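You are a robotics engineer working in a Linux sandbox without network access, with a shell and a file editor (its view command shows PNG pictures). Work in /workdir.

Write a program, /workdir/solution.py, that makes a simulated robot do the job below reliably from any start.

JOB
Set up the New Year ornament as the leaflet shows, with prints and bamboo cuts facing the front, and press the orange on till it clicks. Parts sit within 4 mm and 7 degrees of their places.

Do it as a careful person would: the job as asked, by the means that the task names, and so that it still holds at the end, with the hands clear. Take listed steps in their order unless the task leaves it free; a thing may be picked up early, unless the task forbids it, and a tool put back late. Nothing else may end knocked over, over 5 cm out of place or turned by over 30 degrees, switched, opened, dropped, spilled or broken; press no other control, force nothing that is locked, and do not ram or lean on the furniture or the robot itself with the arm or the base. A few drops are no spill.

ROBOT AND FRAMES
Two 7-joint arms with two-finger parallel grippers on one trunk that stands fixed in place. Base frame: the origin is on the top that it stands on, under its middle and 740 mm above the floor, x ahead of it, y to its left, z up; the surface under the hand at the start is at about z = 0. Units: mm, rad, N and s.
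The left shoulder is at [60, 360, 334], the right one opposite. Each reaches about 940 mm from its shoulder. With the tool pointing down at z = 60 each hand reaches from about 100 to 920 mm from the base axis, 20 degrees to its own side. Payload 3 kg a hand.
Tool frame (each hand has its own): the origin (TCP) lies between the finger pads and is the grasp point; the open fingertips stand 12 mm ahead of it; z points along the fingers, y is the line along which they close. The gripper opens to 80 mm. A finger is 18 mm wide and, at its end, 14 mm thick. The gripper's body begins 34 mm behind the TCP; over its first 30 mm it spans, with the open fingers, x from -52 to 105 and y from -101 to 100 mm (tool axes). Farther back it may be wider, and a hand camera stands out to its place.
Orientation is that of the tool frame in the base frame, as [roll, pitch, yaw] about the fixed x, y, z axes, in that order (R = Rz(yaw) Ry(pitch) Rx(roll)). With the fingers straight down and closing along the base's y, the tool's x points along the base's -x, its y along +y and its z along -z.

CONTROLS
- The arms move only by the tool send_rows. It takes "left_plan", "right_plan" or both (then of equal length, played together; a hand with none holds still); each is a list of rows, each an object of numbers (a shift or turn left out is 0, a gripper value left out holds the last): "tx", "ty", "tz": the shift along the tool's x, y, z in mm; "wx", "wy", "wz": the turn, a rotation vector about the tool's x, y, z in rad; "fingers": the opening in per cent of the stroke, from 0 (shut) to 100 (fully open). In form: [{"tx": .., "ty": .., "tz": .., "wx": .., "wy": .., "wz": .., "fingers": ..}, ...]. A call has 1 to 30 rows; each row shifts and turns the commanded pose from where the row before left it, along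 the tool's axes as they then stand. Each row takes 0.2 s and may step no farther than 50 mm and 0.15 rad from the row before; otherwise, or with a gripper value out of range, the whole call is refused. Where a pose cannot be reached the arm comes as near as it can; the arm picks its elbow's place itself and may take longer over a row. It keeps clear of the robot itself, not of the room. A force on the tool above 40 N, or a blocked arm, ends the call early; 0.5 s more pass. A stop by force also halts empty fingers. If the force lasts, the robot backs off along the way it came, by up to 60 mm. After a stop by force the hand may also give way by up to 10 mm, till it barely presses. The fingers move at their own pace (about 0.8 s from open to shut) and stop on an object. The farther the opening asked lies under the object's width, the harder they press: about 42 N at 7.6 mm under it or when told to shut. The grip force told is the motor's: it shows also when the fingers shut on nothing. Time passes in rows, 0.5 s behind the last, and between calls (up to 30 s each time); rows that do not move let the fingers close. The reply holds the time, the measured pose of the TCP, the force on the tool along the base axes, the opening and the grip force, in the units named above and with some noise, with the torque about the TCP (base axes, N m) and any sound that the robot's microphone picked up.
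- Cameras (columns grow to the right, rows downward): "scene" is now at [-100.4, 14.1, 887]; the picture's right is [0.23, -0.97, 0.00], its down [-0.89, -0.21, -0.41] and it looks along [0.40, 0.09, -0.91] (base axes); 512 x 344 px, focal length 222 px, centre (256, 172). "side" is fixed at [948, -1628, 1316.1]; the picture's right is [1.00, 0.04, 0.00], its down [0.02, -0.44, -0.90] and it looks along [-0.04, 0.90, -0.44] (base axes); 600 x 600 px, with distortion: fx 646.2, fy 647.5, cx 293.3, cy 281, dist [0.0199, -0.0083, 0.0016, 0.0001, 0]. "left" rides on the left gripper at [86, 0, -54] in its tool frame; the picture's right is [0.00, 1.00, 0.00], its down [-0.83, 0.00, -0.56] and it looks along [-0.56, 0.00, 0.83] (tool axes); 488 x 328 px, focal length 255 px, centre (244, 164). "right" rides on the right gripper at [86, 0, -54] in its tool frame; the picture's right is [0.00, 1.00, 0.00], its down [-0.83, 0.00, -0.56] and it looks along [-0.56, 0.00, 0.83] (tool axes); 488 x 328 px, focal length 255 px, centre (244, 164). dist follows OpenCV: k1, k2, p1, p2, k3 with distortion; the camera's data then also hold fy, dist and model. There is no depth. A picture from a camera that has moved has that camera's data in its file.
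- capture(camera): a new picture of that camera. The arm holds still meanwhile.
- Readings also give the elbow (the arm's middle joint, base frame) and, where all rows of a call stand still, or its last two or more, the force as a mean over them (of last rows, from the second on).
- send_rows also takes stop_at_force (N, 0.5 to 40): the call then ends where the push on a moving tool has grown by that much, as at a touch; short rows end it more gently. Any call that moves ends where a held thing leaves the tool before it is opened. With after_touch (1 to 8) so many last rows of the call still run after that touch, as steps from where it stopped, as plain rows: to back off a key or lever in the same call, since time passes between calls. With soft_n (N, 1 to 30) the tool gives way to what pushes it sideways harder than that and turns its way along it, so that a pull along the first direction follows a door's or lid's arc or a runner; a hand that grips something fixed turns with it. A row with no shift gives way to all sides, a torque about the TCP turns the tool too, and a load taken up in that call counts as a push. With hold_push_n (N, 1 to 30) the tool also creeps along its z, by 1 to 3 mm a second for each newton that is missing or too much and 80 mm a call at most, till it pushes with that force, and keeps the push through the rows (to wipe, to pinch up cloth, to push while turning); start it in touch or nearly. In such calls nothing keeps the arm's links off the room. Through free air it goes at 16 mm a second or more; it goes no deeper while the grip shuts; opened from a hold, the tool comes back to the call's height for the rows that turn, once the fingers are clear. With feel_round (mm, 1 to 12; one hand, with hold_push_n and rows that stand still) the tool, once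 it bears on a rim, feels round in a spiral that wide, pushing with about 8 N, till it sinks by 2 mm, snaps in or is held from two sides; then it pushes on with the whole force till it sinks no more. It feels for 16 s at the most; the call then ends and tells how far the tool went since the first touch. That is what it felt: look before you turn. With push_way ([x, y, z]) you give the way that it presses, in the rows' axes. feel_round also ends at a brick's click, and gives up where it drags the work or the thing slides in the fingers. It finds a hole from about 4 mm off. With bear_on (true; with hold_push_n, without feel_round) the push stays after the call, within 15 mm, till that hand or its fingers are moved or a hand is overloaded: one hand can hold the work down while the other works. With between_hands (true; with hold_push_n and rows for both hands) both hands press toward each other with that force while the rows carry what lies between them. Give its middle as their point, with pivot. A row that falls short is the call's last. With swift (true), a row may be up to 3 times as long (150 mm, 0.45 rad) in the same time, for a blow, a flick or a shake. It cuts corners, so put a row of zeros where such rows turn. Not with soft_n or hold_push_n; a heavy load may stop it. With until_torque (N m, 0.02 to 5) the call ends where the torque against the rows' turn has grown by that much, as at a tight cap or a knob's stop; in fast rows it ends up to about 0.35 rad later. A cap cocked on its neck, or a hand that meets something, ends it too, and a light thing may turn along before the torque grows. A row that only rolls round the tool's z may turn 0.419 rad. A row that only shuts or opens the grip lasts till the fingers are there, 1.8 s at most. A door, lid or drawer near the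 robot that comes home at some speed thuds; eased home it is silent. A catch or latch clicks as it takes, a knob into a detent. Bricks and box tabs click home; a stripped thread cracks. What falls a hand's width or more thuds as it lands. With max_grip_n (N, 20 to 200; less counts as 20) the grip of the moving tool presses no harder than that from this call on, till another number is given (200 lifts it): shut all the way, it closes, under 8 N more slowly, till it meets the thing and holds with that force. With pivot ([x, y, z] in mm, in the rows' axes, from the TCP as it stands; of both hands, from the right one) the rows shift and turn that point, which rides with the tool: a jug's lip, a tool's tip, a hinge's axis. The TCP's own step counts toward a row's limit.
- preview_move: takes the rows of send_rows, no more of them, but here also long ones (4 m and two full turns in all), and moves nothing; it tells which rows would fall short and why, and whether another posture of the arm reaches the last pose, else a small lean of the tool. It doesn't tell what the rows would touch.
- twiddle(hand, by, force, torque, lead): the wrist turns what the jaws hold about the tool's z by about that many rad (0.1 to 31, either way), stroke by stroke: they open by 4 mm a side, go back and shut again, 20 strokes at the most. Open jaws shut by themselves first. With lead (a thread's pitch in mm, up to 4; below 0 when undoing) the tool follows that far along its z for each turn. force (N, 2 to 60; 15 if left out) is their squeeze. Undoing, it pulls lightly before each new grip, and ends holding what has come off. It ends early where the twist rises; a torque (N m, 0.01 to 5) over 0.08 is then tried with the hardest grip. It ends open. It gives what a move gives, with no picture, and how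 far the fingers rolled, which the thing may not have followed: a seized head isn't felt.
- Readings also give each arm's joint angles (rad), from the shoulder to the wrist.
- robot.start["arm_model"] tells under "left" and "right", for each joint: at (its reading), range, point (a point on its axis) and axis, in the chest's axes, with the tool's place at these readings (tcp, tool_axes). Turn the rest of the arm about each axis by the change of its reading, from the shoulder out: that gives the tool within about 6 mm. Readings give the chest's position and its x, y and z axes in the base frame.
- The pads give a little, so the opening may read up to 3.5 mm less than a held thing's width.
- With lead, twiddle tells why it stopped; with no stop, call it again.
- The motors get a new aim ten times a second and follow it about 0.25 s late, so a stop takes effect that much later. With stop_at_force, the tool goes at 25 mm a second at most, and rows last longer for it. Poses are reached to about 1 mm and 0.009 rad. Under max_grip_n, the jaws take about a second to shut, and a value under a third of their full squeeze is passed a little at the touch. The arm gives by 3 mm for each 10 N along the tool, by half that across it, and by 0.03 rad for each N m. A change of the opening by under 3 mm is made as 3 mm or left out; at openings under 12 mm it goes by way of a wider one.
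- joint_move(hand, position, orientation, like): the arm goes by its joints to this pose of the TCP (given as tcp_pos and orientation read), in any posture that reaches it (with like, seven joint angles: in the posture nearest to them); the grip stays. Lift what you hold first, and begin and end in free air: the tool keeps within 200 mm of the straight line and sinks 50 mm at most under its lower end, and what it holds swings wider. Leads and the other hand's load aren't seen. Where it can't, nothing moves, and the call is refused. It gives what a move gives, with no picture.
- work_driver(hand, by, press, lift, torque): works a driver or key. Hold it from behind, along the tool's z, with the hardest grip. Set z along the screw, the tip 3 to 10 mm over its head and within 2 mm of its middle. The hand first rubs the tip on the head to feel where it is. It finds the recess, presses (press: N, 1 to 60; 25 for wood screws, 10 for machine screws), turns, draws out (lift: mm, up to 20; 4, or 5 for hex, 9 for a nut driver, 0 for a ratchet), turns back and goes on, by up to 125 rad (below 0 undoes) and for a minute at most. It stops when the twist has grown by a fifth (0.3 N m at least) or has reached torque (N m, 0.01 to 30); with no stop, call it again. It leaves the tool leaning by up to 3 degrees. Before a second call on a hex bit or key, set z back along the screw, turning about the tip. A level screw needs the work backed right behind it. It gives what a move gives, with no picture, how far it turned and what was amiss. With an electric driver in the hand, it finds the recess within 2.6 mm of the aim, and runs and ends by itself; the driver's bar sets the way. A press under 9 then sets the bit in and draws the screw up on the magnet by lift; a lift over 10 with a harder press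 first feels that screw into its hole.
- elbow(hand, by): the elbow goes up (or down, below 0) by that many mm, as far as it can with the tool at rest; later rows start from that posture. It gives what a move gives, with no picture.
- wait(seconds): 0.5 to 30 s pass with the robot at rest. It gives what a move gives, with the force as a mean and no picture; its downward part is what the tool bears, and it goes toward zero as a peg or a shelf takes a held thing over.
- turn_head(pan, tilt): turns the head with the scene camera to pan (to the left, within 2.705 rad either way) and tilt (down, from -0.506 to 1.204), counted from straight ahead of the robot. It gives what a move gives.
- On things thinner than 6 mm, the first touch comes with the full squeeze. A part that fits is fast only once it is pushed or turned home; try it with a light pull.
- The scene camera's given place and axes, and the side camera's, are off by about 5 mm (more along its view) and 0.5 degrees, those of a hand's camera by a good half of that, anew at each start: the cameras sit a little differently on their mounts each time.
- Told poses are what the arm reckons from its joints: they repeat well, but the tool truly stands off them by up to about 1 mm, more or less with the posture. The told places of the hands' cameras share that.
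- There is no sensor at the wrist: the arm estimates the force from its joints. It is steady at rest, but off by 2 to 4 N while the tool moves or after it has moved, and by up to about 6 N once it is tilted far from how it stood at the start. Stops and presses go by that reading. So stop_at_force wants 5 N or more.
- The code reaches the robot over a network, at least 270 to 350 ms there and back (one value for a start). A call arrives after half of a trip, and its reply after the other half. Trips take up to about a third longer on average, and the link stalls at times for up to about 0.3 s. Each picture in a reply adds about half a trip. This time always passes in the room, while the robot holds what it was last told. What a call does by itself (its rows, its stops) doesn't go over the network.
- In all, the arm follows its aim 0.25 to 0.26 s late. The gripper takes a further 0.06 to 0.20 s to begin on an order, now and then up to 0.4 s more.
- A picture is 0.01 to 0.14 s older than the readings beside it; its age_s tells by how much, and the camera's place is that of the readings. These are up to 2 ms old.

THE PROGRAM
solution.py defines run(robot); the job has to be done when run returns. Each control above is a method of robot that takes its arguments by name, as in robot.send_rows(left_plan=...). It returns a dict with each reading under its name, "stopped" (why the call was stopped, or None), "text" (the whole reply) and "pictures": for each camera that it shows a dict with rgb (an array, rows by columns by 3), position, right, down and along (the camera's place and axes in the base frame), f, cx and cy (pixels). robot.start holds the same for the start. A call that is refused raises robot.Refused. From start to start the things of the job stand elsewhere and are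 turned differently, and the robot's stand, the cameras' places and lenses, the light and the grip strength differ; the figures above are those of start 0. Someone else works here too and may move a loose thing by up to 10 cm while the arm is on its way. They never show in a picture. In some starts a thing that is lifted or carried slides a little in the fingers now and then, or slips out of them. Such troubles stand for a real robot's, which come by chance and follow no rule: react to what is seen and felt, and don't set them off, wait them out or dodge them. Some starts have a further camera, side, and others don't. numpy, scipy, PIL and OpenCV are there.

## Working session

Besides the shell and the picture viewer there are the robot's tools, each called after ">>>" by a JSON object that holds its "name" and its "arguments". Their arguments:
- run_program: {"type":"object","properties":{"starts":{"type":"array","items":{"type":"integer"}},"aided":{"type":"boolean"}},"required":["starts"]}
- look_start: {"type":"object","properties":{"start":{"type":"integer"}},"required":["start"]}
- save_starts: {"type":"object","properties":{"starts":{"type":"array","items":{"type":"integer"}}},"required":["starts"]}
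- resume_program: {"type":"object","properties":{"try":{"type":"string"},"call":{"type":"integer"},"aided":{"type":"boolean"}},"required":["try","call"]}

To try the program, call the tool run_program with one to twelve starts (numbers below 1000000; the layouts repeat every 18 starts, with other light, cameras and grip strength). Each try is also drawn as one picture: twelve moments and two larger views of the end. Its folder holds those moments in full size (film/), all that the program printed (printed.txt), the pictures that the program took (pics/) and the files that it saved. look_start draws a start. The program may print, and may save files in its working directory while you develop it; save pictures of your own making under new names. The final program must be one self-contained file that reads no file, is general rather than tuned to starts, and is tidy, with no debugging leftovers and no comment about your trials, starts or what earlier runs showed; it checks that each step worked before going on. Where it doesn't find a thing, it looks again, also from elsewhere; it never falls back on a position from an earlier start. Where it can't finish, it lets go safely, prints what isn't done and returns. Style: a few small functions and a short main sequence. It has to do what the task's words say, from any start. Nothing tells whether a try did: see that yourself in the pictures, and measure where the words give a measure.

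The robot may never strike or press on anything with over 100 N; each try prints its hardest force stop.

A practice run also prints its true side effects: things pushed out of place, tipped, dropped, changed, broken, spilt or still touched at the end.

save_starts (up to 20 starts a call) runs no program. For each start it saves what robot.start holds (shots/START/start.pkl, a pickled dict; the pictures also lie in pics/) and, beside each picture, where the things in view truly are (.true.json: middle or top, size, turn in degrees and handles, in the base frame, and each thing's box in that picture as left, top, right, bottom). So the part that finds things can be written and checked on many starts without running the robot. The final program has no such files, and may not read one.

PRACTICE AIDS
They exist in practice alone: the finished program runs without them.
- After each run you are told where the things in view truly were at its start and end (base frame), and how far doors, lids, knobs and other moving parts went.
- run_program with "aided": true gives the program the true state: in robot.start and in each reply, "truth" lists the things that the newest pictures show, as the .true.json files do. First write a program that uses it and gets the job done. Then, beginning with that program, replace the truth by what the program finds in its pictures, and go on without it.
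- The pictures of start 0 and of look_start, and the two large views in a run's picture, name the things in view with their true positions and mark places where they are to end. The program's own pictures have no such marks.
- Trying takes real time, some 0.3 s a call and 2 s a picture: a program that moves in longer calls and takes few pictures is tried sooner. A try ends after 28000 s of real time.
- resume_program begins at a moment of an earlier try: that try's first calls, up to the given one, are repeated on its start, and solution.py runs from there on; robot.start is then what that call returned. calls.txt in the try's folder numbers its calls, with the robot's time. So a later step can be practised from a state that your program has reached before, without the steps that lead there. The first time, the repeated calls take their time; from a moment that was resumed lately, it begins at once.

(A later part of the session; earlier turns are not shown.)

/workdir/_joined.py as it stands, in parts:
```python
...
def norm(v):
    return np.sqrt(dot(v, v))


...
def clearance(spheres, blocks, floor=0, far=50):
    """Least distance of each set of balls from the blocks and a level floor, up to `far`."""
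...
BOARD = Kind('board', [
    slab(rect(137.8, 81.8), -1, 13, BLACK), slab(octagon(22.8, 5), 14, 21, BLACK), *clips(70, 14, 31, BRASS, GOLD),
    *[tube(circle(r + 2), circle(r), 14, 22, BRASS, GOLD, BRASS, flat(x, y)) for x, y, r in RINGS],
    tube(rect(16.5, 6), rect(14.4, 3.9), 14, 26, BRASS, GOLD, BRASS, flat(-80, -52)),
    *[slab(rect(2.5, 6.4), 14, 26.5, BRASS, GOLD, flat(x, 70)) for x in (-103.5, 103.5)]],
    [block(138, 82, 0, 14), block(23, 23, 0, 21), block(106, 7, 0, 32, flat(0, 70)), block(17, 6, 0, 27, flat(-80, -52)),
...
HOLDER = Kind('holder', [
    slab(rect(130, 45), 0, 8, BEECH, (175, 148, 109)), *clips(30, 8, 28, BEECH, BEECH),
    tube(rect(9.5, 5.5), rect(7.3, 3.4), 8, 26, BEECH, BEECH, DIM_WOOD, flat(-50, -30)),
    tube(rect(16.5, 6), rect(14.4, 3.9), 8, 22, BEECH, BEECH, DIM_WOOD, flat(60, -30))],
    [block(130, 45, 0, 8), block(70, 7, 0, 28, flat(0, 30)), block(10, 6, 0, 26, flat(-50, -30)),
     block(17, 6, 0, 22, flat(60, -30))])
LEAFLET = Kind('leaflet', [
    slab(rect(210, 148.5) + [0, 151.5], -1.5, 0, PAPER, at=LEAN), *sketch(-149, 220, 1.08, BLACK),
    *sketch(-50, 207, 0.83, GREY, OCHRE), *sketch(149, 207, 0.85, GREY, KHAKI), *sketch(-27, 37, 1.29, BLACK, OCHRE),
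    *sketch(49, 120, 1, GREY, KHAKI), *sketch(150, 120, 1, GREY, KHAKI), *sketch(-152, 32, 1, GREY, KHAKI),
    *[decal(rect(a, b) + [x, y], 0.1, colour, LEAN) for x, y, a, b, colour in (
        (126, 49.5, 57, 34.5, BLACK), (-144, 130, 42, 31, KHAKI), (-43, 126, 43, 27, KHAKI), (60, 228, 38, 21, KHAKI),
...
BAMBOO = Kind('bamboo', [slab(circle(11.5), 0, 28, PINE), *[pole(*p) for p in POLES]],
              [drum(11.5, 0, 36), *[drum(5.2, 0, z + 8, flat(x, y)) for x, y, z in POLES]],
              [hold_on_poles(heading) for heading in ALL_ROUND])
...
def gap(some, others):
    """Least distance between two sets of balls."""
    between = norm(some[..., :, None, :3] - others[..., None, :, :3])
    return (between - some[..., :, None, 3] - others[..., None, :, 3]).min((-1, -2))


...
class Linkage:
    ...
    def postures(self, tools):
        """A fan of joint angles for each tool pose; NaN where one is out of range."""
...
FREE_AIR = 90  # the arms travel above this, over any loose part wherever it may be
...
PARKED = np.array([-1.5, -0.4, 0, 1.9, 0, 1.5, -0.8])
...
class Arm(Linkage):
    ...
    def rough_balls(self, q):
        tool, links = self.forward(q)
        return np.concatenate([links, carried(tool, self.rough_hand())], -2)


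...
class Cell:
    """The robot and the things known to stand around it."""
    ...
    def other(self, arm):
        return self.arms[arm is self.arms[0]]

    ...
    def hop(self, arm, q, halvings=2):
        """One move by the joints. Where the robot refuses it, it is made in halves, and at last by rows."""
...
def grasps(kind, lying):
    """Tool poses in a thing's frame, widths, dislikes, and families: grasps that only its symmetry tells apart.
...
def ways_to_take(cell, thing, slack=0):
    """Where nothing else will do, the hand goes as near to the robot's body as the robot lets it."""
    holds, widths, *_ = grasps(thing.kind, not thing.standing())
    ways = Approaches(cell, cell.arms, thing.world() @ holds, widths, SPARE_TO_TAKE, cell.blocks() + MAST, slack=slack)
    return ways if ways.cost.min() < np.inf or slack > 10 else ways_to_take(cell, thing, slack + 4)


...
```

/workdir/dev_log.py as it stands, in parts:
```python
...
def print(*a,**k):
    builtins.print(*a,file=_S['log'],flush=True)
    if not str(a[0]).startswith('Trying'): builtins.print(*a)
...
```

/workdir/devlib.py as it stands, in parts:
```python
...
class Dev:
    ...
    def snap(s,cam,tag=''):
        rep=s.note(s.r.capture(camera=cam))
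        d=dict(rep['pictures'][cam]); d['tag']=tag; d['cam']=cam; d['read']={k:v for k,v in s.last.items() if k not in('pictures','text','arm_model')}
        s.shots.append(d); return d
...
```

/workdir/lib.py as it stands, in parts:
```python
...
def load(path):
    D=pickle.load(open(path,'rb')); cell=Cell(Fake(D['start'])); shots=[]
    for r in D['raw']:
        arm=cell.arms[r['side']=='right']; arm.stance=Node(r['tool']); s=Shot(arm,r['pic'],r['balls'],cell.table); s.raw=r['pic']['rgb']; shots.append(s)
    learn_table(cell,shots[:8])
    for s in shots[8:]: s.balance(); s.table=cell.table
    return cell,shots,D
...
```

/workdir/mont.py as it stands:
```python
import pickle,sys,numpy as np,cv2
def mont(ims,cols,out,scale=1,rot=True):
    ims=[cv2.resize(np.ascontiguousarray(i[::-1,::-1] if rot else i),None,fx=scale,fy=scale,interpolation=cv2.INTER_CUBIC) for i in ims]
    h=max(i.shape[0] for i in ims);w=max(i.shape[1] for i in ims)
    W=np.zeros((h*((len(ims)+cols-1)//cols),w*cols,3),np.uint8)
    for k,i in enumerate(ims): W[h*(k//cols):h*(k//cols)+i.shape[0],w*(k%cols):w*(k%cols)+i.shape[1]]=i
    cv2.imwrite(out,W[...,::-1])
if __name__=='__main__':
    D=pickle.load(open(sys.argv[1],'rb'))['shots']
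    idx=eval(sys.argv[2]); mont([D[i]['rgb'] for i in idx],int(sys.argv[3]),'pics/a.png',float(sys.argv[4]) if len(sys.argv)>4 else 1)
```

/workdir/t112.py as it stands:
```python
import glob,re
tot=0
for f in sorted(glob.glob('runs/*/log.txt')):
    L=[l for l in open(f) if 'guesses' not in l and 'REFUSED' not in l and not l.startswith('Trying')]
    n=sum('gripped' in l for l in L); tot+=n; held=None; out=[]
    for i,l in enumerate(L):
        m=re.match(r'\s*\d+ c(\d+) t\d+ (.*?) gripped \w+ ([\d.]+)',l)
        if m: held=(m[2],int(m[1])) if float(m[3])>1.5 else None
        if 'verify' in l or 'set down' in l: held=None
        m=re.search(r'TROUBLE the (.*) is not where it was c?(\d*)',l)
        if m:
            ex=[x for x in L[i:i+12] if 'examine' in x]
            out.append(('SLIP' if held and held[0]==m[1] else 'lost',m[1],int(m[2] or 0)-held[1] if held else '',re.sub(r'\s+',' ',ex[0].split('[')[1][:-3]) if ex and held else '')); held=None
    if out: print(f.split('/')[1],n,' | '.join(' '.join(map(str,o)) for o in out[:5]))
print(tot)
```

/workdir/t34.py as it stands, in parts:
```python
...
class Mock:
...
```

```bash
cd /workdir && ls runs/033_start128 | head -20; sed -n 670,695p runs/033_start128/calls.txt | cut -c1-400; cat lg.py; cat t111.py
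```

```text
calls.txt
film
film.png
log.txt
pics
printed.txt
s002.pkl
s003.pkl
s004.pkl
s006.pkl
s007.pkl
s008.pkl
s010.pkl
s011.pkl
s012.pkl
s013.pkl
s014.pkl
s016.pkl
s017.pkl
s018.pkl
670 1308.2 s capture
671 1312.3 s joint_move
672 1313.7 s wait
673 1314.0 s capture
674 1332.5 s joint_move
675 1335.0 s joint_move
676 1336.5 s send_rows
677 1337.9 s wait
678 1338.2 s capture
679 1341.5 s send_rows
680 1342.5 s send_rows
681 1344.2 s send_rows
682 1345.2 s send_rows
683 1359.9 s joint_move
684 1362.0 s joint_move
685 1363.7 s joint_move
686 1364.8 s send_rows
687 1366.2 s wait
688 1366.5 s capture
689 1369.8 s send_rows
690 1370.8 s send_rows
691 1372.5 s send_rows
692 1373.5 s send_rows
693 1388.5 s joint_move
694 1390.8 s joint_move
695 1393.1 s joint_move
"""lg.py run pattern [from to]: compact log lines"""
import sys,re
a,b=(int(sys.argv[3]),int(sys.argv[4])) if len(sys.argv)>3 else (0,9999); n=0
for l in open(f'runs/{sys.argv[1]}/log.txt'):
    m=re.match(r'\s*(\d+) c',l); n=int(m[1]) if m else n
    if a<=n<=b and re.search(sys.argv[2],l) and 'survey' not in l and 'guesses' not in l and not l.startswith('Trying'):
        print(re.sub(r'\s+',' ',re.sub(r' t\d+ | merit|miss\s*$',' ',l)).replace('[ ','[').replace(' ]',']')[:140])
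from t34 import *
shots,things,thing,D=snap('028_start115',119)
robot=Mock(pickle.load(open(f'shots/7/start.pkl','rb'))); cell=robot.cell=Cell(robot); cell.things=things; cell.floor=FREE_AIR
cell.board,cell.holder,cell.leaflet=[[x for x in cell.things if x.kind is kk][0] for kk in(BOARD,HOLDER,LEAFLET)]
thing.T=flat(399,320)
for a in cell.arms: cell.hop(a,PARKED); print(a.points[0])
tub=[t for t in things if t.kind is TUB and t.T[2,2]<0][0]; print(tub.T)
holds,widths,dis,_=grasps(TUB,True); tools=tub.T@holds
tilt=np.arccos(np.clip(-tools[:,2,2],-1,1)); steep=tilt<65*DEG
op,room=hand_room(tools[steep],widths[steep],SPARE_TO_TAKE,cell.blocks()); tools=tools[steep][room>.8]; print(len(tools))
for arm in cell.arms:
    height=headroom(cell,tools,arm.rough_hand())
    Q=arm.postures(flat(z=np.array([0*height,height]))@tools)
    ok=~np.isnan(Q).any((0,-1)); print(arm.side,ok.sum())
    i,j=np.nonzero(ok); sel=np.random.default_rng(0).permutation(len(i))[:6000]; i,j=i[sel],j[sel]
    low=arm.rough_balls(Q[0,i,j]); parked=cell.other(arm).rough_balls(PARKED); hi=arm.rough_balls(Q[1,i,j])
    R=np.array([clearance(low[:,5:16],cell.body,-np.inf),clearance(low[:,16:],cell.body,-np.inf),gap(low,parked)-24,gap(low[:,:5],low[:,12:])-26,gap(low[:,5:10],low[:,16:])-8,cell.room(arm,Q[1,i,j],parked)]).T
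    for k in np.argsort(-R.min(1))[:6]: print(R[k],tools[i[k]][:3,2],tools[i[k]][:3,0],tools[i[k]][:3,3])
t0=time.time(); p=Pick(cell,tub); print(p.cost,p.arm.side,tub.T@p.hold,time.time()-t0)
```

```bash
cd /workdir && export OMP_NUM_THREADS=1 OPENBLAS_NUM_THREADS=1 && cat t90.py lib.py | head -80; python t90.py 033_start128:120,121,127 ; cat dev_log.py; cat runs/033_start128/printed.txt | tail -20
```

```text
from lib import *
ims=[]
for arg in sys.argv[1:]:
  run,ns=arg.split(':')
  for n in ns.split(','):
    shots,things,thing,D=snap(run,int(n.rstrip('pa')))
    for s in shots[:1 if 'a' in n else 2]:
        print(n,s.arm.side,s.arm.gain,s.rec['width'])
        ims+= [zoom(s,thing,things,size=360,pad=1.8 if thing.shape.radius<40 else 1.2,plain=p) for p in ((True,False) if 'p' in n else (False,))]
sheet(ims,'a.png',4)
"""offline helpers: rebuilds a Cell and Shots from a survey.pkl"""
import pickle,glob,time,sys,numpy as np,cv2
src=''.join(open(f).read()+'\n' for f in sorted(glob.glob('/workdir/src/*.py')))
import os
open('/workdir/_joined%d.tmp'%os.getpid(),'w').write(src); os.replace('/workdir/_joined%d.tmp'%os.getpid(),'/workdir/_joined.py')
from _joined import *
import _joined as S
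S.LOG=lambda *a:None
from mont import mont
np.set_printoptions(precision=2,suppress=True,linewidth=170)
KINDS={'lacquer board':BOARD,'offering stand foot':FOOT,'offering tray':TRAY,'large mochi':LARGE,'small mochi':SMALL,'straw tub':TUB,'bamboo bundle':BAMBOO,'sake barrel':BARREL,'gold screen':SCREEN,'red fan':FAN,'greeting plaque':PLAQUE,'toy orange':FRUIT,'leaflet':LEAFLET,'ornament holder':HOLDER}
class Fake:
    def __init__(s,start): s.start=start
def true_things(truth):
    return [Thing(KINDS[t['name']],flat(*t['centre'][:2],t['foot_top_z'][0],t['yaw']*DEG)) for t in truth if t['name'] in KINDS]
def load(path):
    D=pickle.load(open(path,'rb')); cell=Cell(Fake(D['start'])); shots=[]
    for r in D['raw']:
        arm=cell.arms[r['side']=='right']; arm.stance=Node(r['tool']); s=Shot(arm,r['pic'],r['balls'],cell.table); s.raw=r['pic']['rgb']; shots.append(s)
    learn_table(cell,shots[:8])
    for s in shots[8:]: s.balance(); s.table=cell.table
    return cell,shots,D
def draw(shot,things,allthings=None,k=2,img=None):
    im=cv2.resize(np.clip(shot.image if img is None else img,0,255).astype(np.uint8),None,fx=k,fy=k,interpolation=cv2.INTER_CUBIC)
    for t in things:
        p,w,st=shot.outline(t,allthings or things)
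        if len(p):
            for u in (shot.project(t,p,w)[1]+.5)*k: im[int(u[1]),int(u[0])]=(0,255,255)
    return im
SURVEYS=sorted(glob.glob('/workdir/runs/*/survey.pkl'))
def posed(path):
    """a survey with mounts and things fitted from the truth"""
    cell,shots,D=load(path); things=true_things(D['truth']); board=[t for t in things if t.kind is BOARD][0]; n=D['n']
    loose={board:leeway(3,2,.1,.01),**{a.mount:leeway(4,.6) for a in cell.arms}}
    fit(shots[n:],[board],things,loose,(8,6,4,3,2,1.5))
    loose.update({s.stance:leeway(.3,.05) for s in shots}); loose.update({t:leeway(.4,.4,.01,.01) for t in things if t is not board})
    fit(shots,things,things,loose,(4,2,1.5))
    return cell,shots,D,things
BYNAME={k.name:k for k in (BOARD,HOLDER,LEAFLET,FOOT,SCREEN,TRAY,LARGE,FAN,SMALL,FRUIT,TUB,BAMBOO,BARREL,PLAQUE)}
class FakeArm: pass
def snap(run,n):
    """a logged moment: shots, things, the subject, the record"""
    D=pickle.load(open(glob.glob(f'/workdir/runs/{run}')[0]+'/s%03d.pkl'%n,'rb')); shots=[]
    for r in D['shots']:
        a=FakeArm(); a.side=r['side']; a.stance=Node(r['stance']); a.mount=Node(r['mount']); a.gain=r['gain']
        rgb=cv2.imdecode(r['jpg'],1)
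        s=Shot(a,dict(rgb=rgb,f=r['f'],cx=r['centre'][0]+.5,cy=r['centre'][1]+.5),r['balls'],r['table']); s.balance(); s.raw=rgb; s.rec=r; shots.append(s)
    things=[Thing(BYNAME[name],T) for name,T in D['things']]
    return shots,things,things[D['thing']],D
def zoom(shot,thing,things,size=480,subjects=None,plain=False,pad=1.25):
    c=apply(shot.view(thing),thing.shape.middle); u=shot.pixels(c); r=max(min(thing.shape.radius*pad/max(c[2],50)*shot.f,200),20); k=size/2/r
    M=np.array([[k,0,size/2-k*u[0]],[0,k,size/2-k*u[1]]]); im=cv2.warpAffine(np.clip(shot.image,0,255).astype(np.uint8),M,(size,size),flags=cv2.INTER_CUBIC)
    if not plain:
        for t in subjects or [thing]:
            p,w,st=shot.outline(t,things)
            if len(p):
                for v,s in zip(shot.project(t,p,w)[1]*k+M[:,2],st): cv2.circle(im,(int(v[0]),int(v[1])),1,(0,255,255) if norm(s)>45 else (255,0,255),-1)
    return im
def sheet(ims,name,cols=4):
    ims=list(ims)
    while len(ims)%cols: ims.append(ims[0]*0)
    cv2.imwrite('/workdir/pics/'+name,np.vstack([np.hstack(ims[i:i+cols]) for i in range(0,len(ims),cols)])[...,::-1])
import json
LAY=pickle.load(open('/workdir/layouts.pkl','rb'))
def load_pics(run,count=10):
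    """the first pictures of a run as shots"""
    n=int(run.split('start')[1].split('_')[0]); cell=Cell(Fake(pickle.load(open(f'/workdir/shots/{n if n<57 else n%18}/start.pkl','rb')))); shots=[]
    for f in [f for f in sorted(glob.glob(run+'/pics/*.json')) if ('left' in f or 'right' in f) and '/000_' not in f and 'true' not in f][:count]:
        c=json.load(open(f)); arm=cell.arms['right' in f]; C=frame(Rotation.from_matrix(np.transpose([c[k] for k in('right','down','along')])).as_matrix(),c['position'])
        tool=C@inv(arm.mount.T); arm.stance=Node(tool); o=cell.other(arm)
import pickle,time,traceback
np.set_printoptions(precision=1,suppress=True,linewidth=200)
_NAMES={'lacquer board':'board','offering stand foot':'foot','offering tray':'tray','straw tub':'tub','bamboo bundle':'bamboo','sake barrel':'barrel','gold screen':'screen','red fan':'fan','greeting plaque':'plaque','toy orange':'orange','ornament holder':'holder'}
_S=dict(truth=[],n=0,t0=time.time(),log=open('log.txt','w'),shots=0)
def _p(*a): builtins.print(*a,file=_S['log'],flush=True)
import builtins
def print(*a,**k):
    builtins.print(*a,file=_S['log'],flush=True)
    if not str(a[0]).startswith('Trying'): builtins.print(*a)
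def _truth_err(thing):
    T=thing.world(); c=apply(T,thing.shape.middle)
    u=[u for u in _S['truth'] if _NAMES.get(u['name'],u['name'])==thing.name]
    if not u: return ''
    u=min(u,key=lambda u:norm(u['centre']-c)); p=thing.kind.period or 1e-3
    return 'err %s yaw %.0f tilt %.0f/%s'%(c-u['centre'],(yaw_of(T)/DEG-u['yaw']+p/2)%p-p/2,np.arccos(min(T[2,2],1))/DEG,u['tilt'])
def LOG(what,cell,t,shots,seat=None):
    if shots is None: return _p('       ',what,'c%d'%_S.get('calls',0) if 'TROUBLE' in what else '')
    _S['n']+=1; n=_S['n']; head='%3d c%d t%.0f'%(n,_S.get('calls',0),time.time()-_S['t0'])
    if t is None:
        for t in cell.things: _p(head,what,t.name,t.world()[:3,3],'%.0f'%(yaw_of(t.world())/DEG),_truth_err(t))
        return
    m=''
    if shots:
        m='merit %.2f '%seen(cell,shots,t)+' '.join('%s%.2f/%d'%(s.arm.side[0],*support([s],[t],cell.things)) for s in shots)
        state=dict(what=what,thing=cell.things.index(t),base=cell.things.index(seat.base) if seat else None,things=[(x.name,x.world()) for x in cell.things],truth=_S['truth'],
                   shots=[dict(side=s.arm.side,jpg=cv2.imencode('.png',s.raw)[1],f=s.f,centre=s.centre,stance=s.stance.T,tool=s.tool,mount=s.arm.mount.T,gain=s.arm.gain,balls=s.balls,table=s.table,width=s.width,load=s.arm.load is t) for s in shots])
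        pickle.dump(state,open('s%03d.pkl'%n,'wb'))
    arm=[a for a in cell.arms if a.load is t]
    _p(head,t.name,what,m,'miss',seat.miss() if seat else '',_truth_err(t) if shots else '','slip %s'%(twist(t.T@inv(_S.get('held',t.T)))*[1,1,1,57,57,57]) if arm and shots else '')
    if arm and 'held' not in _S: _S['held']=t.T
    if 'gripped' in what: _S.pop('held',0)
_run,_init,_call=run,Shot.__init__,Cell.call
def _keep(self,arm,picture,*a):
    _init(self,arm,picture,*a); self.raw=picture['rgb']; self.tool=arm.tool; self.width=arm.width
Shot.__init__=_keep
def _logged(self,control,**k):
    h=len(self.heard)
    try: r=_call(self,control,**k)
    except NoWay as e:
        if control=='joint_move':
            arm=self.arms[k['hand']=='right']
            _p('    REFUSED',arm.side,'from',np.round(arm.q,2).tolist(),'to',np.round(k['like'],2).tolist(),'other',np.round(self.other(arm).q,2).tolist(),'room',self.room(arm,np.array(k['like'])),'load',arm.load and arm.load.name,str(e)[-60:])
        raise
    finally: _S['calls']=_S.get('calls',0)+1
    if r: _p('    stopped:',control,r[:20],r[26:34],r[41:90])
    if self.heard[h:]: _p('    heard:',self.heard[h:])
    return r
Cell.call=_logged
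def run(robot):
    cap=robot.capture
    def capture(**k):
        r=cap(**k); _S['calls']=_S.get('calls',0)+1
        for t in r.get('truth') or []:
            same=[u for u in _S['truth'] if u['name']==t['name']]
            if len(same)>=(2 if t['name'] in('straw tub','bamboo bundle') else 1) or any(norm(np.subtract(u['centre'],t['centre']))<15 for u in same):
                seen_now=[x['centre'] for x in r['truth'] if x is not t]
                same=[u for u in same if u['centre'] not in seen_now] or same
                _S['truth'].remove(min(same,key=lambda u:norm(np.subtract(u['centre'],t['centre']))))
            _S['truth']=_S['truth']+[t]
        return r
    robot.capture=capture
    try: _run(robot)
    except Exception:
        _p(traceback.format_exc()); print(traceback.format_exc()[-400:])
Not done, as the left hand fell short: bamboo, barrel, plaqueTraceback (most recent call last):
  File "/workdir/t90.py", line 6, in <module>
    shots,things,thing,D=snap(run,int(n.rstrip('pa')))
                         ~~~~^^^^^^^^^^^^^^^^^^^^^^^^^
  File "/workdir/lib.py", line 43, in snap
    D=pickle.load(open(glob.glob(f'/workdir/runs/{run}')[0]+'/s%03d.pkl'%n,'rb')); shots=[]
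                  ~~~~^^^^^^^^^^^^^^^^^^^^^^^^^^^^^^^^^^^^^^^^^^^^^^^^^^^^^^^^^^
FileNotFoundError: [Errno 2] No such file or directory: '/workdir/runs/033_start128/s120.pkl'
```

View /workdir/runs/033_start128/film.png

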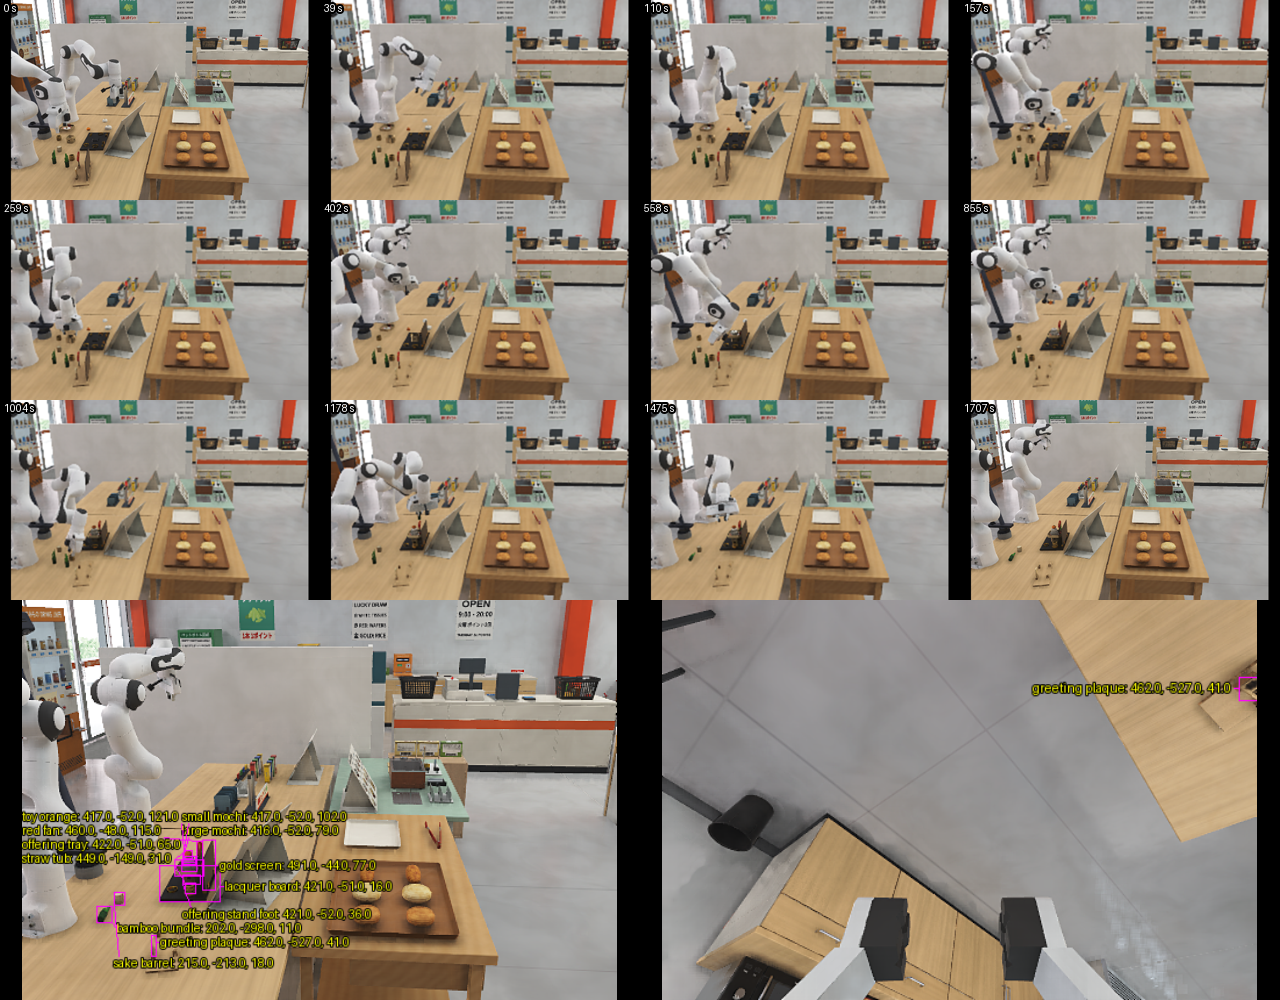

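```bash
cd /workdir && export OMP_NUM_THREADS=1 OPENBLAS_NUM_THREADS=1 && cat > t120.py <<'E'
from t34 import *
shots,things,thing,D=snap('033_start128',121)
robot=Mock(pickle.load(open(f'shots/2/start.pkl','rb'))); cell=robot.cell=Cell(robot); cell.things=things; cell.floor=FREE_AIR
cell.board,cell.holder,cell.leaflet=[[x for x in cell.things if x.kind is kk][0] for kk in(BOARD,HOLDER,LEAFLET)]
for a in cell.arms: cell.hop(a,PARKED)
print(thing.T)
for n in range(121,130):
    D=pickle.load(open('runs/033_start128/s%03d.pkl'%n,'rb')); r=D['shots'][0]; print(n,r['side'],'pos',r['tool'][:3,3],'z',r['tool'][:3,2],'x',r['tool'][:3,0])
holds,widths,dis,_=grasps(BAMBOO,True)
w=ways_to_take(cell,thing); c=w.cost+dis
for i in np.argsort(c.ravel())[:40]:
    a,k=np.unravel_index(i,c.shape); T=thing.T@holds[k]; arm=cell.arms[a]
    Q=arm.postures(T); q=Q[np.nan_to_num(norm(Q-w.q[a,k]),nan=np.inf).argmin()]
    low=arm.rough_balls(q); parked=cell.other(arm).rough_balls(PARKED)
    print(arm.side,'%.1f %.1f'%(c[a,k],dis[k]),T[:3,3],T[:3,2],T[:3,0],np.array([clearance(low[5:16],cell.body,-np.inf),clearance(low[16:],cell.body,-np.inf),gap(low,parked)-24]))
E
python t120.py; cat t114.py; cat dev_probe2.py
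```

```text
[[   0.19    0.96   -0.21  213.2 ]
 [   0.05    0.21    0.98 -346.19]
 [   0.98   -0.19   -0.     12.04]
 [   0.      0.      0.      1.  ]]
121 left pos [ 205.7 -281.7  141.3] z [-0.19 -0.57 -0.8 ] x [-0.34  0.8  -0.49]
122 left pos [ 205.5 -282.1  142.4] z [-0.2  -0.56 -0.8 ] x [-0.36  0.81 -0.47]
123 left pos [ 205.9 -282.7  142.6] z [-0.2  -0.56 -0.8 ] x [-0.36  0.81 -0.47]
124 left pos [ 206.3 -281.4  142.7] z [-0.2  -0.56 -0.81] x [-0.36  0.81 -0.47]
125 left pos [ 205.3 -281.3  142.8] z [-0.2  -0.56 -0.81] x [-0.37  0.8  -0.47]
126 left pos [ 206.1 -282.3  143.1] z [-0.2  -0.56 -0.81] x [-0.36  0.81 -0.47]
127 right pos [ 205.6 -281.8  142.6] z [-0.2  -0.56 -0.8 ] x [-0.36  0.81 -0.47]
128 left pos [ 204.3 -281.7  141.7] z [-0.19 -0.56 -0.81] x [-0.35  0.81 -0.47]
129 left pos [ 206.3 -281.4  142.6] z [-0.2  -0.56 -0.81] x [-0.36  0.81 -0.47]
left 34.5 21.5 [ 205.48 -282.32   24.29] [-0.2  -0.56 -0.81] [-0.36  0.81 -0.47] [ 50.   -10.3  117.42]
right inf 64.5 [ 204.04 -298.93   13.17] [-0.21  0.96 -0.18] [-0.02  0.18  0.98] [ 50.   -58.65 471.5 ]
right inf 69.5 [ 204.88 -302.78   13.88] [-0.21  0.96 -0.18] [-0.02  0.18  0.98] [ 50.   -56.87 471.08]
right inf 76.5 [ 205.72 -306.62   14.59] [-0.21  0.96 -0.18] [-0.02  0.18  0.98] [ 50.   -54.96 470.67]
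right inf 65.5 [ 202.35 -291.24   11.74] [-0.21  0.98 -0.  ] [0.02 0.01 1.  ] [ 48.32 -55.56 473.15]
right inf 66.5 [ 203.2  -295.15   11.76] [-0.21  0.98 -0.  ] [0.02 0.01 1.  ] [ 50.   -55.58 472.89]
right inf 69.5 [ 204.04 -299.06   11.78] [-0.21  0.98 -0.  ] [0.02 0.01 1.  ] [ 50.   -55.6  472.65]
right inf 74.5 [ 204.88 -302.97   11.8 ] [-0.21  0.98 -0.  ] [0.02 0.01 1.  ] [ 50.   -55.62 472.4 ]
right inf 81.5 [ 205.72 -306.88   11.82] [-0.21  0.98 -0.  ] [0.02 0.01 1.  ] [ 50.   -54.53 472.17]
right inf 66.5 [ 205.42 -304.72   19.8 ] [-0.19  0.84 -0.5 ] [-0.09  0.5   0.86] [ 43.21 -59.06 466.9 ]
right inf 55.5 [ 202.35 -291.24   11.74] [-0.2   0.92 -0.35] [-0.05  0.34  0.94] [ 42.16 -62.59 471.99]
right inf 56.5 [ 203.17 -294.91   13.12] [-0.2   0.92 -0.35] [-0.05  0.34  0.94] [ 44.58 -61.29 471.2 ]
right inf 59.5 [ 203.99 -298.57   14.51] [-0.2   0.92 -0.35] [-0.05  0.34  0.94] [ 47.04 -59.86 470.41]
right inf 64.5 [ 204.8  -302.23   15.9 ] [-0.2   0.92 -0.35] [-0.05  0.34  0.94] [ 49.54 -58.28 469.64]
right inf 71.5 [ 205.62 -305.89   17.28] [-0.2   0.92 -0.35] [-0.05  0.34  0.94] [ 50.   -56.57 468.89]
right inf 60.5 [ 202.35 -291.24   11.74] [-0.21  0.96 -0.18] [-0.02  0.18  0.98] [ 46.91 -61.76 472.38]
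right inf 61.5 [ 203.2  -295.09   12.45] [-0.21  0.96 -0.18] [-0.02  0.18  0.98] [ 49.54 -60.28 471.94]
right inf 46.5 [ 203.05 -294.22   14.32] [-0.17  0.74 -0.65] [-0.12  0.64  0.76] [ 26.84 -64.51 513.68]
right inf 49.5 [ 203.74 -297.19   16.91] [-0.17  0.74 -0.65] [-0.12  0.64  0.76] [ 28.54 -63.74 512.07]
right inf 54.5 [ 204.43 -300.16   19.5 ] [-0.17  0.74 -0.65] [-0.12  0.64  0.76] [ 30.28 -62.87 512.97]
right inf 61.5 [ 205.12 -303.13   22.08] [-0.17  0.74 -0.65] [-0.12  0.64  0.76] [ 32.05 -61.9  513.87]
right inf 50.5 [ 202.35 -291.24   11.74] [-0.19  0.84 -0.5 ] [-0.09  0.5   0.86] [ 34.61 -63.85 472.85]
right inf 51.5 [ 203.12 -294.61   13.75] [-0.19  0.84 -0.5 ] [-0.09  0.5   0.86] [ 36.7  -62.84 471.38]
right inf 54.5 [ 203.89 -297.98   15.77] [-0.19  0.84 -0.5 ] [-0.09  0.5   0.86] [ 38.83 -61.71 469.89]
right inf 59.5 [ 204.65 -301.35   17.79] [-0.19  0.84 -0.5 ] [-0.09  0.5   0.86] [ 41.   -60.44 468.39]
right inf 44.5 [ 203.81 -297.01   22.16] [-0.12  0.48 -0.87] [-0.17  0.85  0.5 ] [  8.34 -65.96 485.9 ]
right inf 51.5 [ 204.29 -298.94   25.63] [-0.12  0.48 -0.87] [-0.17  0.85  0.5 ] [  9.08 -65.81 485.99]
right inf 40.5 [ 202.35 -291.24   11.74] [-0.15  0.62 -0.77] [-0.15  0.75  0.64] [ 15.16 -66.09 508.95]
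right inf 41.5 [ 202.95 -293.73   14.81] [-0.15  0.62 -0.77] [-0.15  0.75  0.64] [ 16.33 -65.79 510.95]
right inf 44.5 [ 203.55 -296.21   17.89] [-0.15  0.62 -0.77] [-0.15  0.75  0.64] [ 17.53 -65.41 512.91]
right inf 49.5 [ 204.15 -298.7    20.97] [-0.15  0.62 -0.77] [-0.15  0.75  0.64] [ 18.76 -64.95 514.81]
right inf 56.5 [ 204.75 -301.19   24.04] [-0.15  0.62 -0.77] [-0.15  0.75  0.64] [ 20.02 -64.42 513.03]
right inf 45.5 [ 202.35 -291.24   11.74] [-0.17  0.74 -0.65] [-0.12  0.64  0.76] [ 25.18 -65.16 512.69]
left inf 66.0 [ 202.66 -301.76   -0.5 ] [0.01 0.66 0.75] [ 0.28 -0.72  0.63] [nan nan nan]
left inf 45.0 [ 202.8  -291.15   11.48] [0.06 0.53 0.85] [ 0.28 -0.82  0.49] [nan nan nan]
left inf 46.0 [ 202.57 -293.26    8.09] [0.06 0.53 0.85] [ 0.28 -0.82  0.49] [nan nan nan]
left inf 49.0 [ 202.34 -295.37    4.7 ] [0.06 0.53 0.85] [ 0.28 -0.82  0.49] [nan nan nan]
left inf 54.0 [ 202.11 -297.49    1.31] [0.06 0.53 0.85] [ 0.28 -0.82  0.49] [nan nan nan]
left inf 61.0 [ 201.88 -299.6    -2.08] [0.06 0.53 0.85] [ 0.28 -0.82  0.49] [nan nan nan]
left inf 40.0 [ 202.8  -291.15   11.48] [0.1  0.38 0.92] [ 0.26 -0.9   0.34] [nan nan nan]
from t34 import *
robot=Mock(pickle.load(open(f'shots/7/start.pkl','rb'))); cell=robot.cell=Cell(robot)
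for T,o,p,z in pickle.load(open('runs/031_start7/probe.pkl','rb')):
    if z in(18,36):
        c=clearance(carried(T,ROUGH_HAND)[:,None],cell.body,-np.inf); print(o,p,z,'%.1f'%c.min(),c.argmin(),'fine %.1f'%clearance(carried(T,HAND_BODY)[None],cell.body,-np.inf)[0],'%.1f'%clearance(finger_balls(T,o)[None],cell.body,-np.inf)[0])
import re,pickle
def LOG(*a): pass
def rows_for(start,tools):
    rows=[]
    for T in tools:
        rows.append(dict(zip(('tx','ty','tz','wx','wy','wz'),twist(inv(start)@T).tolist()))); start=T
    return rows
def run(robot):
    cell=Cell(robot); L,R=cell.arms; out=[]
    for arm in cell.arms:
        cell.grip(arm, 45); cell.reach(arm, flat(z=max(0, 380 - arm.aim[2, 3])) @ arm.aim)
    for arm in cell.arms: cell.park(arm)
    cell.floor=170; arm=L; centre=R.points[0,:2]
    for az,opening,turn,pitch in [(35,45,180,-p) for p in (10,20,30,40,50)]+[(35,45,0,p) for p in (30,50,60)]+[(35,70,180,-30),(35,25,180,-30),(35,45,150,-30),(70,45,180,-30)]:
          cell.grip(arm,opening)
          w=np.array([np.cos(az*DEG),np.sin(az*DEG),0])
          tool=lambda d,z: flat(*(np.r_[centre,z]+w*d),(az+turn)*DEG)@pose(turn=(0,pitch*DEG,0))@DOWN
          far=260
          Q=arm.postures(np.array([tool(far,280),tool(130,20)])); cost=np.nan_to_num(arm.strain(Q).max(0),nan=np.inf)+1000*(cell.room(arm,np.nan_to_num(Q[0]))<0)
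          if cost.min()>100: print(centre,az,pitch,'no posture'); continue
          try: cell.travel(arm,Q[0,cost.argmin()])
          except Trouble as e: print('no',e); continue
          line=[]
          for z in (10,18,24,30,36,42,50):
            ds=[far,200,*np.linspace(163,96,28)]; tools=[tool(d,z) for d in ds]
            r=robot.preview_move(**{arm.side+'_plan':rows_for(arm.aim,tools)})
            m=re.search(r'[Rr]ows? (\d+)',r['text'])
            line.append(round(ds[int(m[1])-2]) if m else 0)
            if m: out.append((tools[int(m[1])-2],opening,pitch,z))
          print(az,opening,turn,pitch,line)
    pickle.dump(out,open('probe.pkl','wb'))
    raise SystemError
```

```bash
cd /workdir && export OMP_NUM_THREADS=1 OPENBLAS_NUM_THREADS=1 && for d in runs/02[5-9]_* runs/033_*; do if [ -s $d/printed.txt ]; then echo "$d: $(tail -2 $d/printed.txt | cut -c1-150)"; fi; done; python t112.py 2>&1 | tail -40 | cut -c1-200; cat t113.py
```

```text
runs/025_start68: Not done, as no hand has room for the plaque: plaque
runs/025_start74: Not done, as the hand has no room to set the tub there: tub, bamboo, bamboo, barrel, plaque
runs/026_start86: Not done, as the right hand fell short: barrel, plaque
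runs/027_start104: Not done, as no hand has room for the small mochi: small mochi, orange, tub, tub, bamboo, bamboo, barrel, plaque
runs/027_start96: Not done, as the bamboo is not where it was: bamboo, barrel, plaque
runs/028_start114: Not done, as no hand has room for the plaque: plaque
runs/028_start115: Not done, as no hand has room for the tub: tub, bamboo, bamboo, barrel, plaque
runs/029_start7:     raise SystemError
SystemError
runs/033_start128: Not done, as the left hand fell short: bamboo, barrel, plaque
021_start17 12 lost plaque  
021_start6 12 lost plaque  
021_start8 2 lost screen  
023_start1 13 lost barrel  
023_start12 18 lost foot 26  | SLIP orange 3  | SLIP tub 2 
023_start13 14 SLIP tray 14 
023_start14 15 lost large mochi   | lost large mochi   | lost large mochi   | lost large mochi   | lost large mochi  
023_start3 14 lost tub  
025_start58 15 SLIP small mochi 3  0. -0. 1. 236.4 16.7 0.  | lost tub   | lost plaque  
025_start60 13 lost foot   | lost plaque  
025_start64 13 lost small mochi  
025_start68 24 SLIP small mochi 2  -0.3 -0.4 -0.8 330.9 177.3 25.8 | lost barrel   | lost barrel   | lost barrel   | lost barrel  
025_start71 13 lost tray  
025_start74 13 lost tub   | SLIP tub 3  -1. 0.1 -0. 384.5 -34.5 31.8 | lost tub  
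026_start73 17 lost orange   | SLIP tub 5  -0.5 -0.9 0. 228.6 56.1 18.2 | SLIP tub 4  -1. 0. -0. 377.5 -268.1 16.9
026_start79 14 lost small mochi  
026_start80 13 lost small mochi  
026_start84 16 lost tub  
026_start85 15 SLIP foot 2  0. -0. 1. 481.1 341.2 0.  | lost tray   | SLIP tub 2  -0. 0. 1. 186.6 175.5 0.4
027_start101 16 SLIP small mochi 2  0. -0. 1. 440.2 202.4 -0.  | lost barrel  
027_start102 16 SLIP small mochi 2  -0. -0. 1. 228.4 146.1 0. 
027_start104 7 lost small mochi   | lost small mochi   | lost small mochi   | lost small mochi  
027_start105 16 lost large mochi   | SLIP small mochi 3  -0. -0. 1. 532.7 596.6 0.  | SLIP small mochi 2  0. 0. 1. 524.1 593.4 -0.  | lost small mochi  
027_start107 15 lost orange  
027_start93 18 SLIP tub 4  -1. -0. 0. 563.7 -65.7 17.1 | SLIP tub 7  -0. -0. -1. 297.5 474.8 34. 
027_start94 16 SLIP large mochi 3  -0. 0. -1. 370.5 402. 33.1
027_start96 19 lost small mochi   | SLIP bamboo 3  -0.4 -0.9 -0.1 301.4 -43.2 12.4 | SLIP bamboo 1  -0.4 -0.9 -0. 302. -42.1 12.7 | SLIP bamboo 1  -0.4 -0.9 -0. 297.9 -37.6 11.2 | SLIP bamboo 1  -0.5 
028_start114 12 lost plaque  
028_start115 15 SLIP large mochi 3  0.1 -0.5 -0.9 328.5 287.4 31.8 | lost small mochi   | SLIP tub 2  0. 0. -1. 157.9 -290.9 34.8
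028_start116 15 SLIP tub 2  0.6 0.8 -0. 302. 471.5 18.8
028_start117 13 lost plaque  
032_start115 6 lost tub  
033_start123 13 lost foot  
033_start124 15 SLIP foot 3  0. 0.2 1. 457.8 226.1 8.8 | lost foot  
033_start126 15 lost small mochi  
033_start127 15 SLIP tray 2  -0. 0. 1. 230.3 417.7 -0.  | SLIP small mochi 3  0.7 0.2 0.7 708.2 203.8 39.9
033_start128 12 SLIP small mochi 2  -0. 0. 1. 395.8 385.7 0.  | SLIP bamboo 3  -0.2 1. -0. 212.7 -345.7 11.4
033_start130 15 lost small mochi   | SLIP tub 2  -0.4 0.9 0. 212.5 -102.2 16.8
033_start133 18 lost small mochi  
1300
"""where can a fallen part be taken? samples near obstacles"""
from t34 import *
R=np.random.default_rng(int(sys.argv[1])); res=collections.defaultdict(list)
CASES=[(LARGE,151,0),(LARGE,0,0),(SMALL,147,0),(SMALL,0,0),(FRUIT,180,0),(TUB,180,0),(TUB,90,0),(TUB,90,0),(TUB,0,0),(BAMBOO,91,None),(FOOT,90,0)]
t0=time.time()
while time.time()-t0<int(sys.argv[2]):
    k,t,roll=CASES[R.integers(len(CASES))]
    n=R.choice([1,2,4,5,6,8,9,10,13,14,15,16,17]); robot=Mock(pickle.load(open(f'shots/{n}/start.pkl','rb'))); cell=robot.cell=Cell(robot)
    cell.things=true_things(LAY[n]); cell.floor=FREE_AIR; cell.board,cell.holder,cell.leaflet=[[x for x in cell.things if x.kind is kk][0] for kk in(BOARD,HOLDER,LEAFLET)]
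    for x in cell.things:
        if x.kind in SLOTS: x.attach(cell.holder)
    for a in cell.arms: cell.hop(a,PARKED)
    seats=leaflet_steps(cell.things); i=[s.thing.kind for s in seats].index(k); seat=seats[i]; thing=seat.thing
    for s in seats[:i]: s.thing.attach(s.base,s.goal())
    real=[drum(58,0,60)]+[drum(80,0,100,flat(*a.points[0,:2])) for a in cell.arms]
    groups=dict(body=real,leaflet=cell.leaflet.blocks(),holder=cell.holder.blocks(),board=cell.board.blocks()[:1],on=[])
    g=R.choice(list(groups))
    for _ in range(3000):
        c=R.uniform([40,-500],[750,600]) if g!='on' else apply(cell.board.T,R.uniform([-130,-76,0],[130,76,0]))[:2]
        T=flat(*c,14.2*(g=='on'),R.uniform(0,7))@k.resting(spin(X,t*DEG)@spin(Z,R.uniform(0,7) if roll is None else roll*DEG))
        d=carried(T,balls(0,k.shape.dots[:200]))[None]
        if (g=='on' or clearance(d,groups[g],-np.inf)[0]<25) and clearance(d,cell.blocks([thing])+real,-np.inf)[0]>0: break
    else: continue
    thing.attach(None,T); p=Pick(cell,thing)
    if p.cost==np.inf:
        cell.things=[x for x in cell.things if x is thing or x not in loose_parts(cell)]; p=Pick(cell,thing)
    res[g].append((k.name,t,p.cost,clearance(d,groups[g],-np.inf)[0] if g!='on' else 0,apply(inv(cell.board.T),thing.centre())[:2] if g=='on' else c))
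for g,v in res.items():
    print(g,len(v),'fail %.2f'%np.mean([x[2]==np.inf for x in v]))
    print('    ',' | '.join('%s %d gap %.0f %s'%(x[0][:5],x[1],x[3],x[4].round()) for x in v if x[2]==np.inf)[:700])
```

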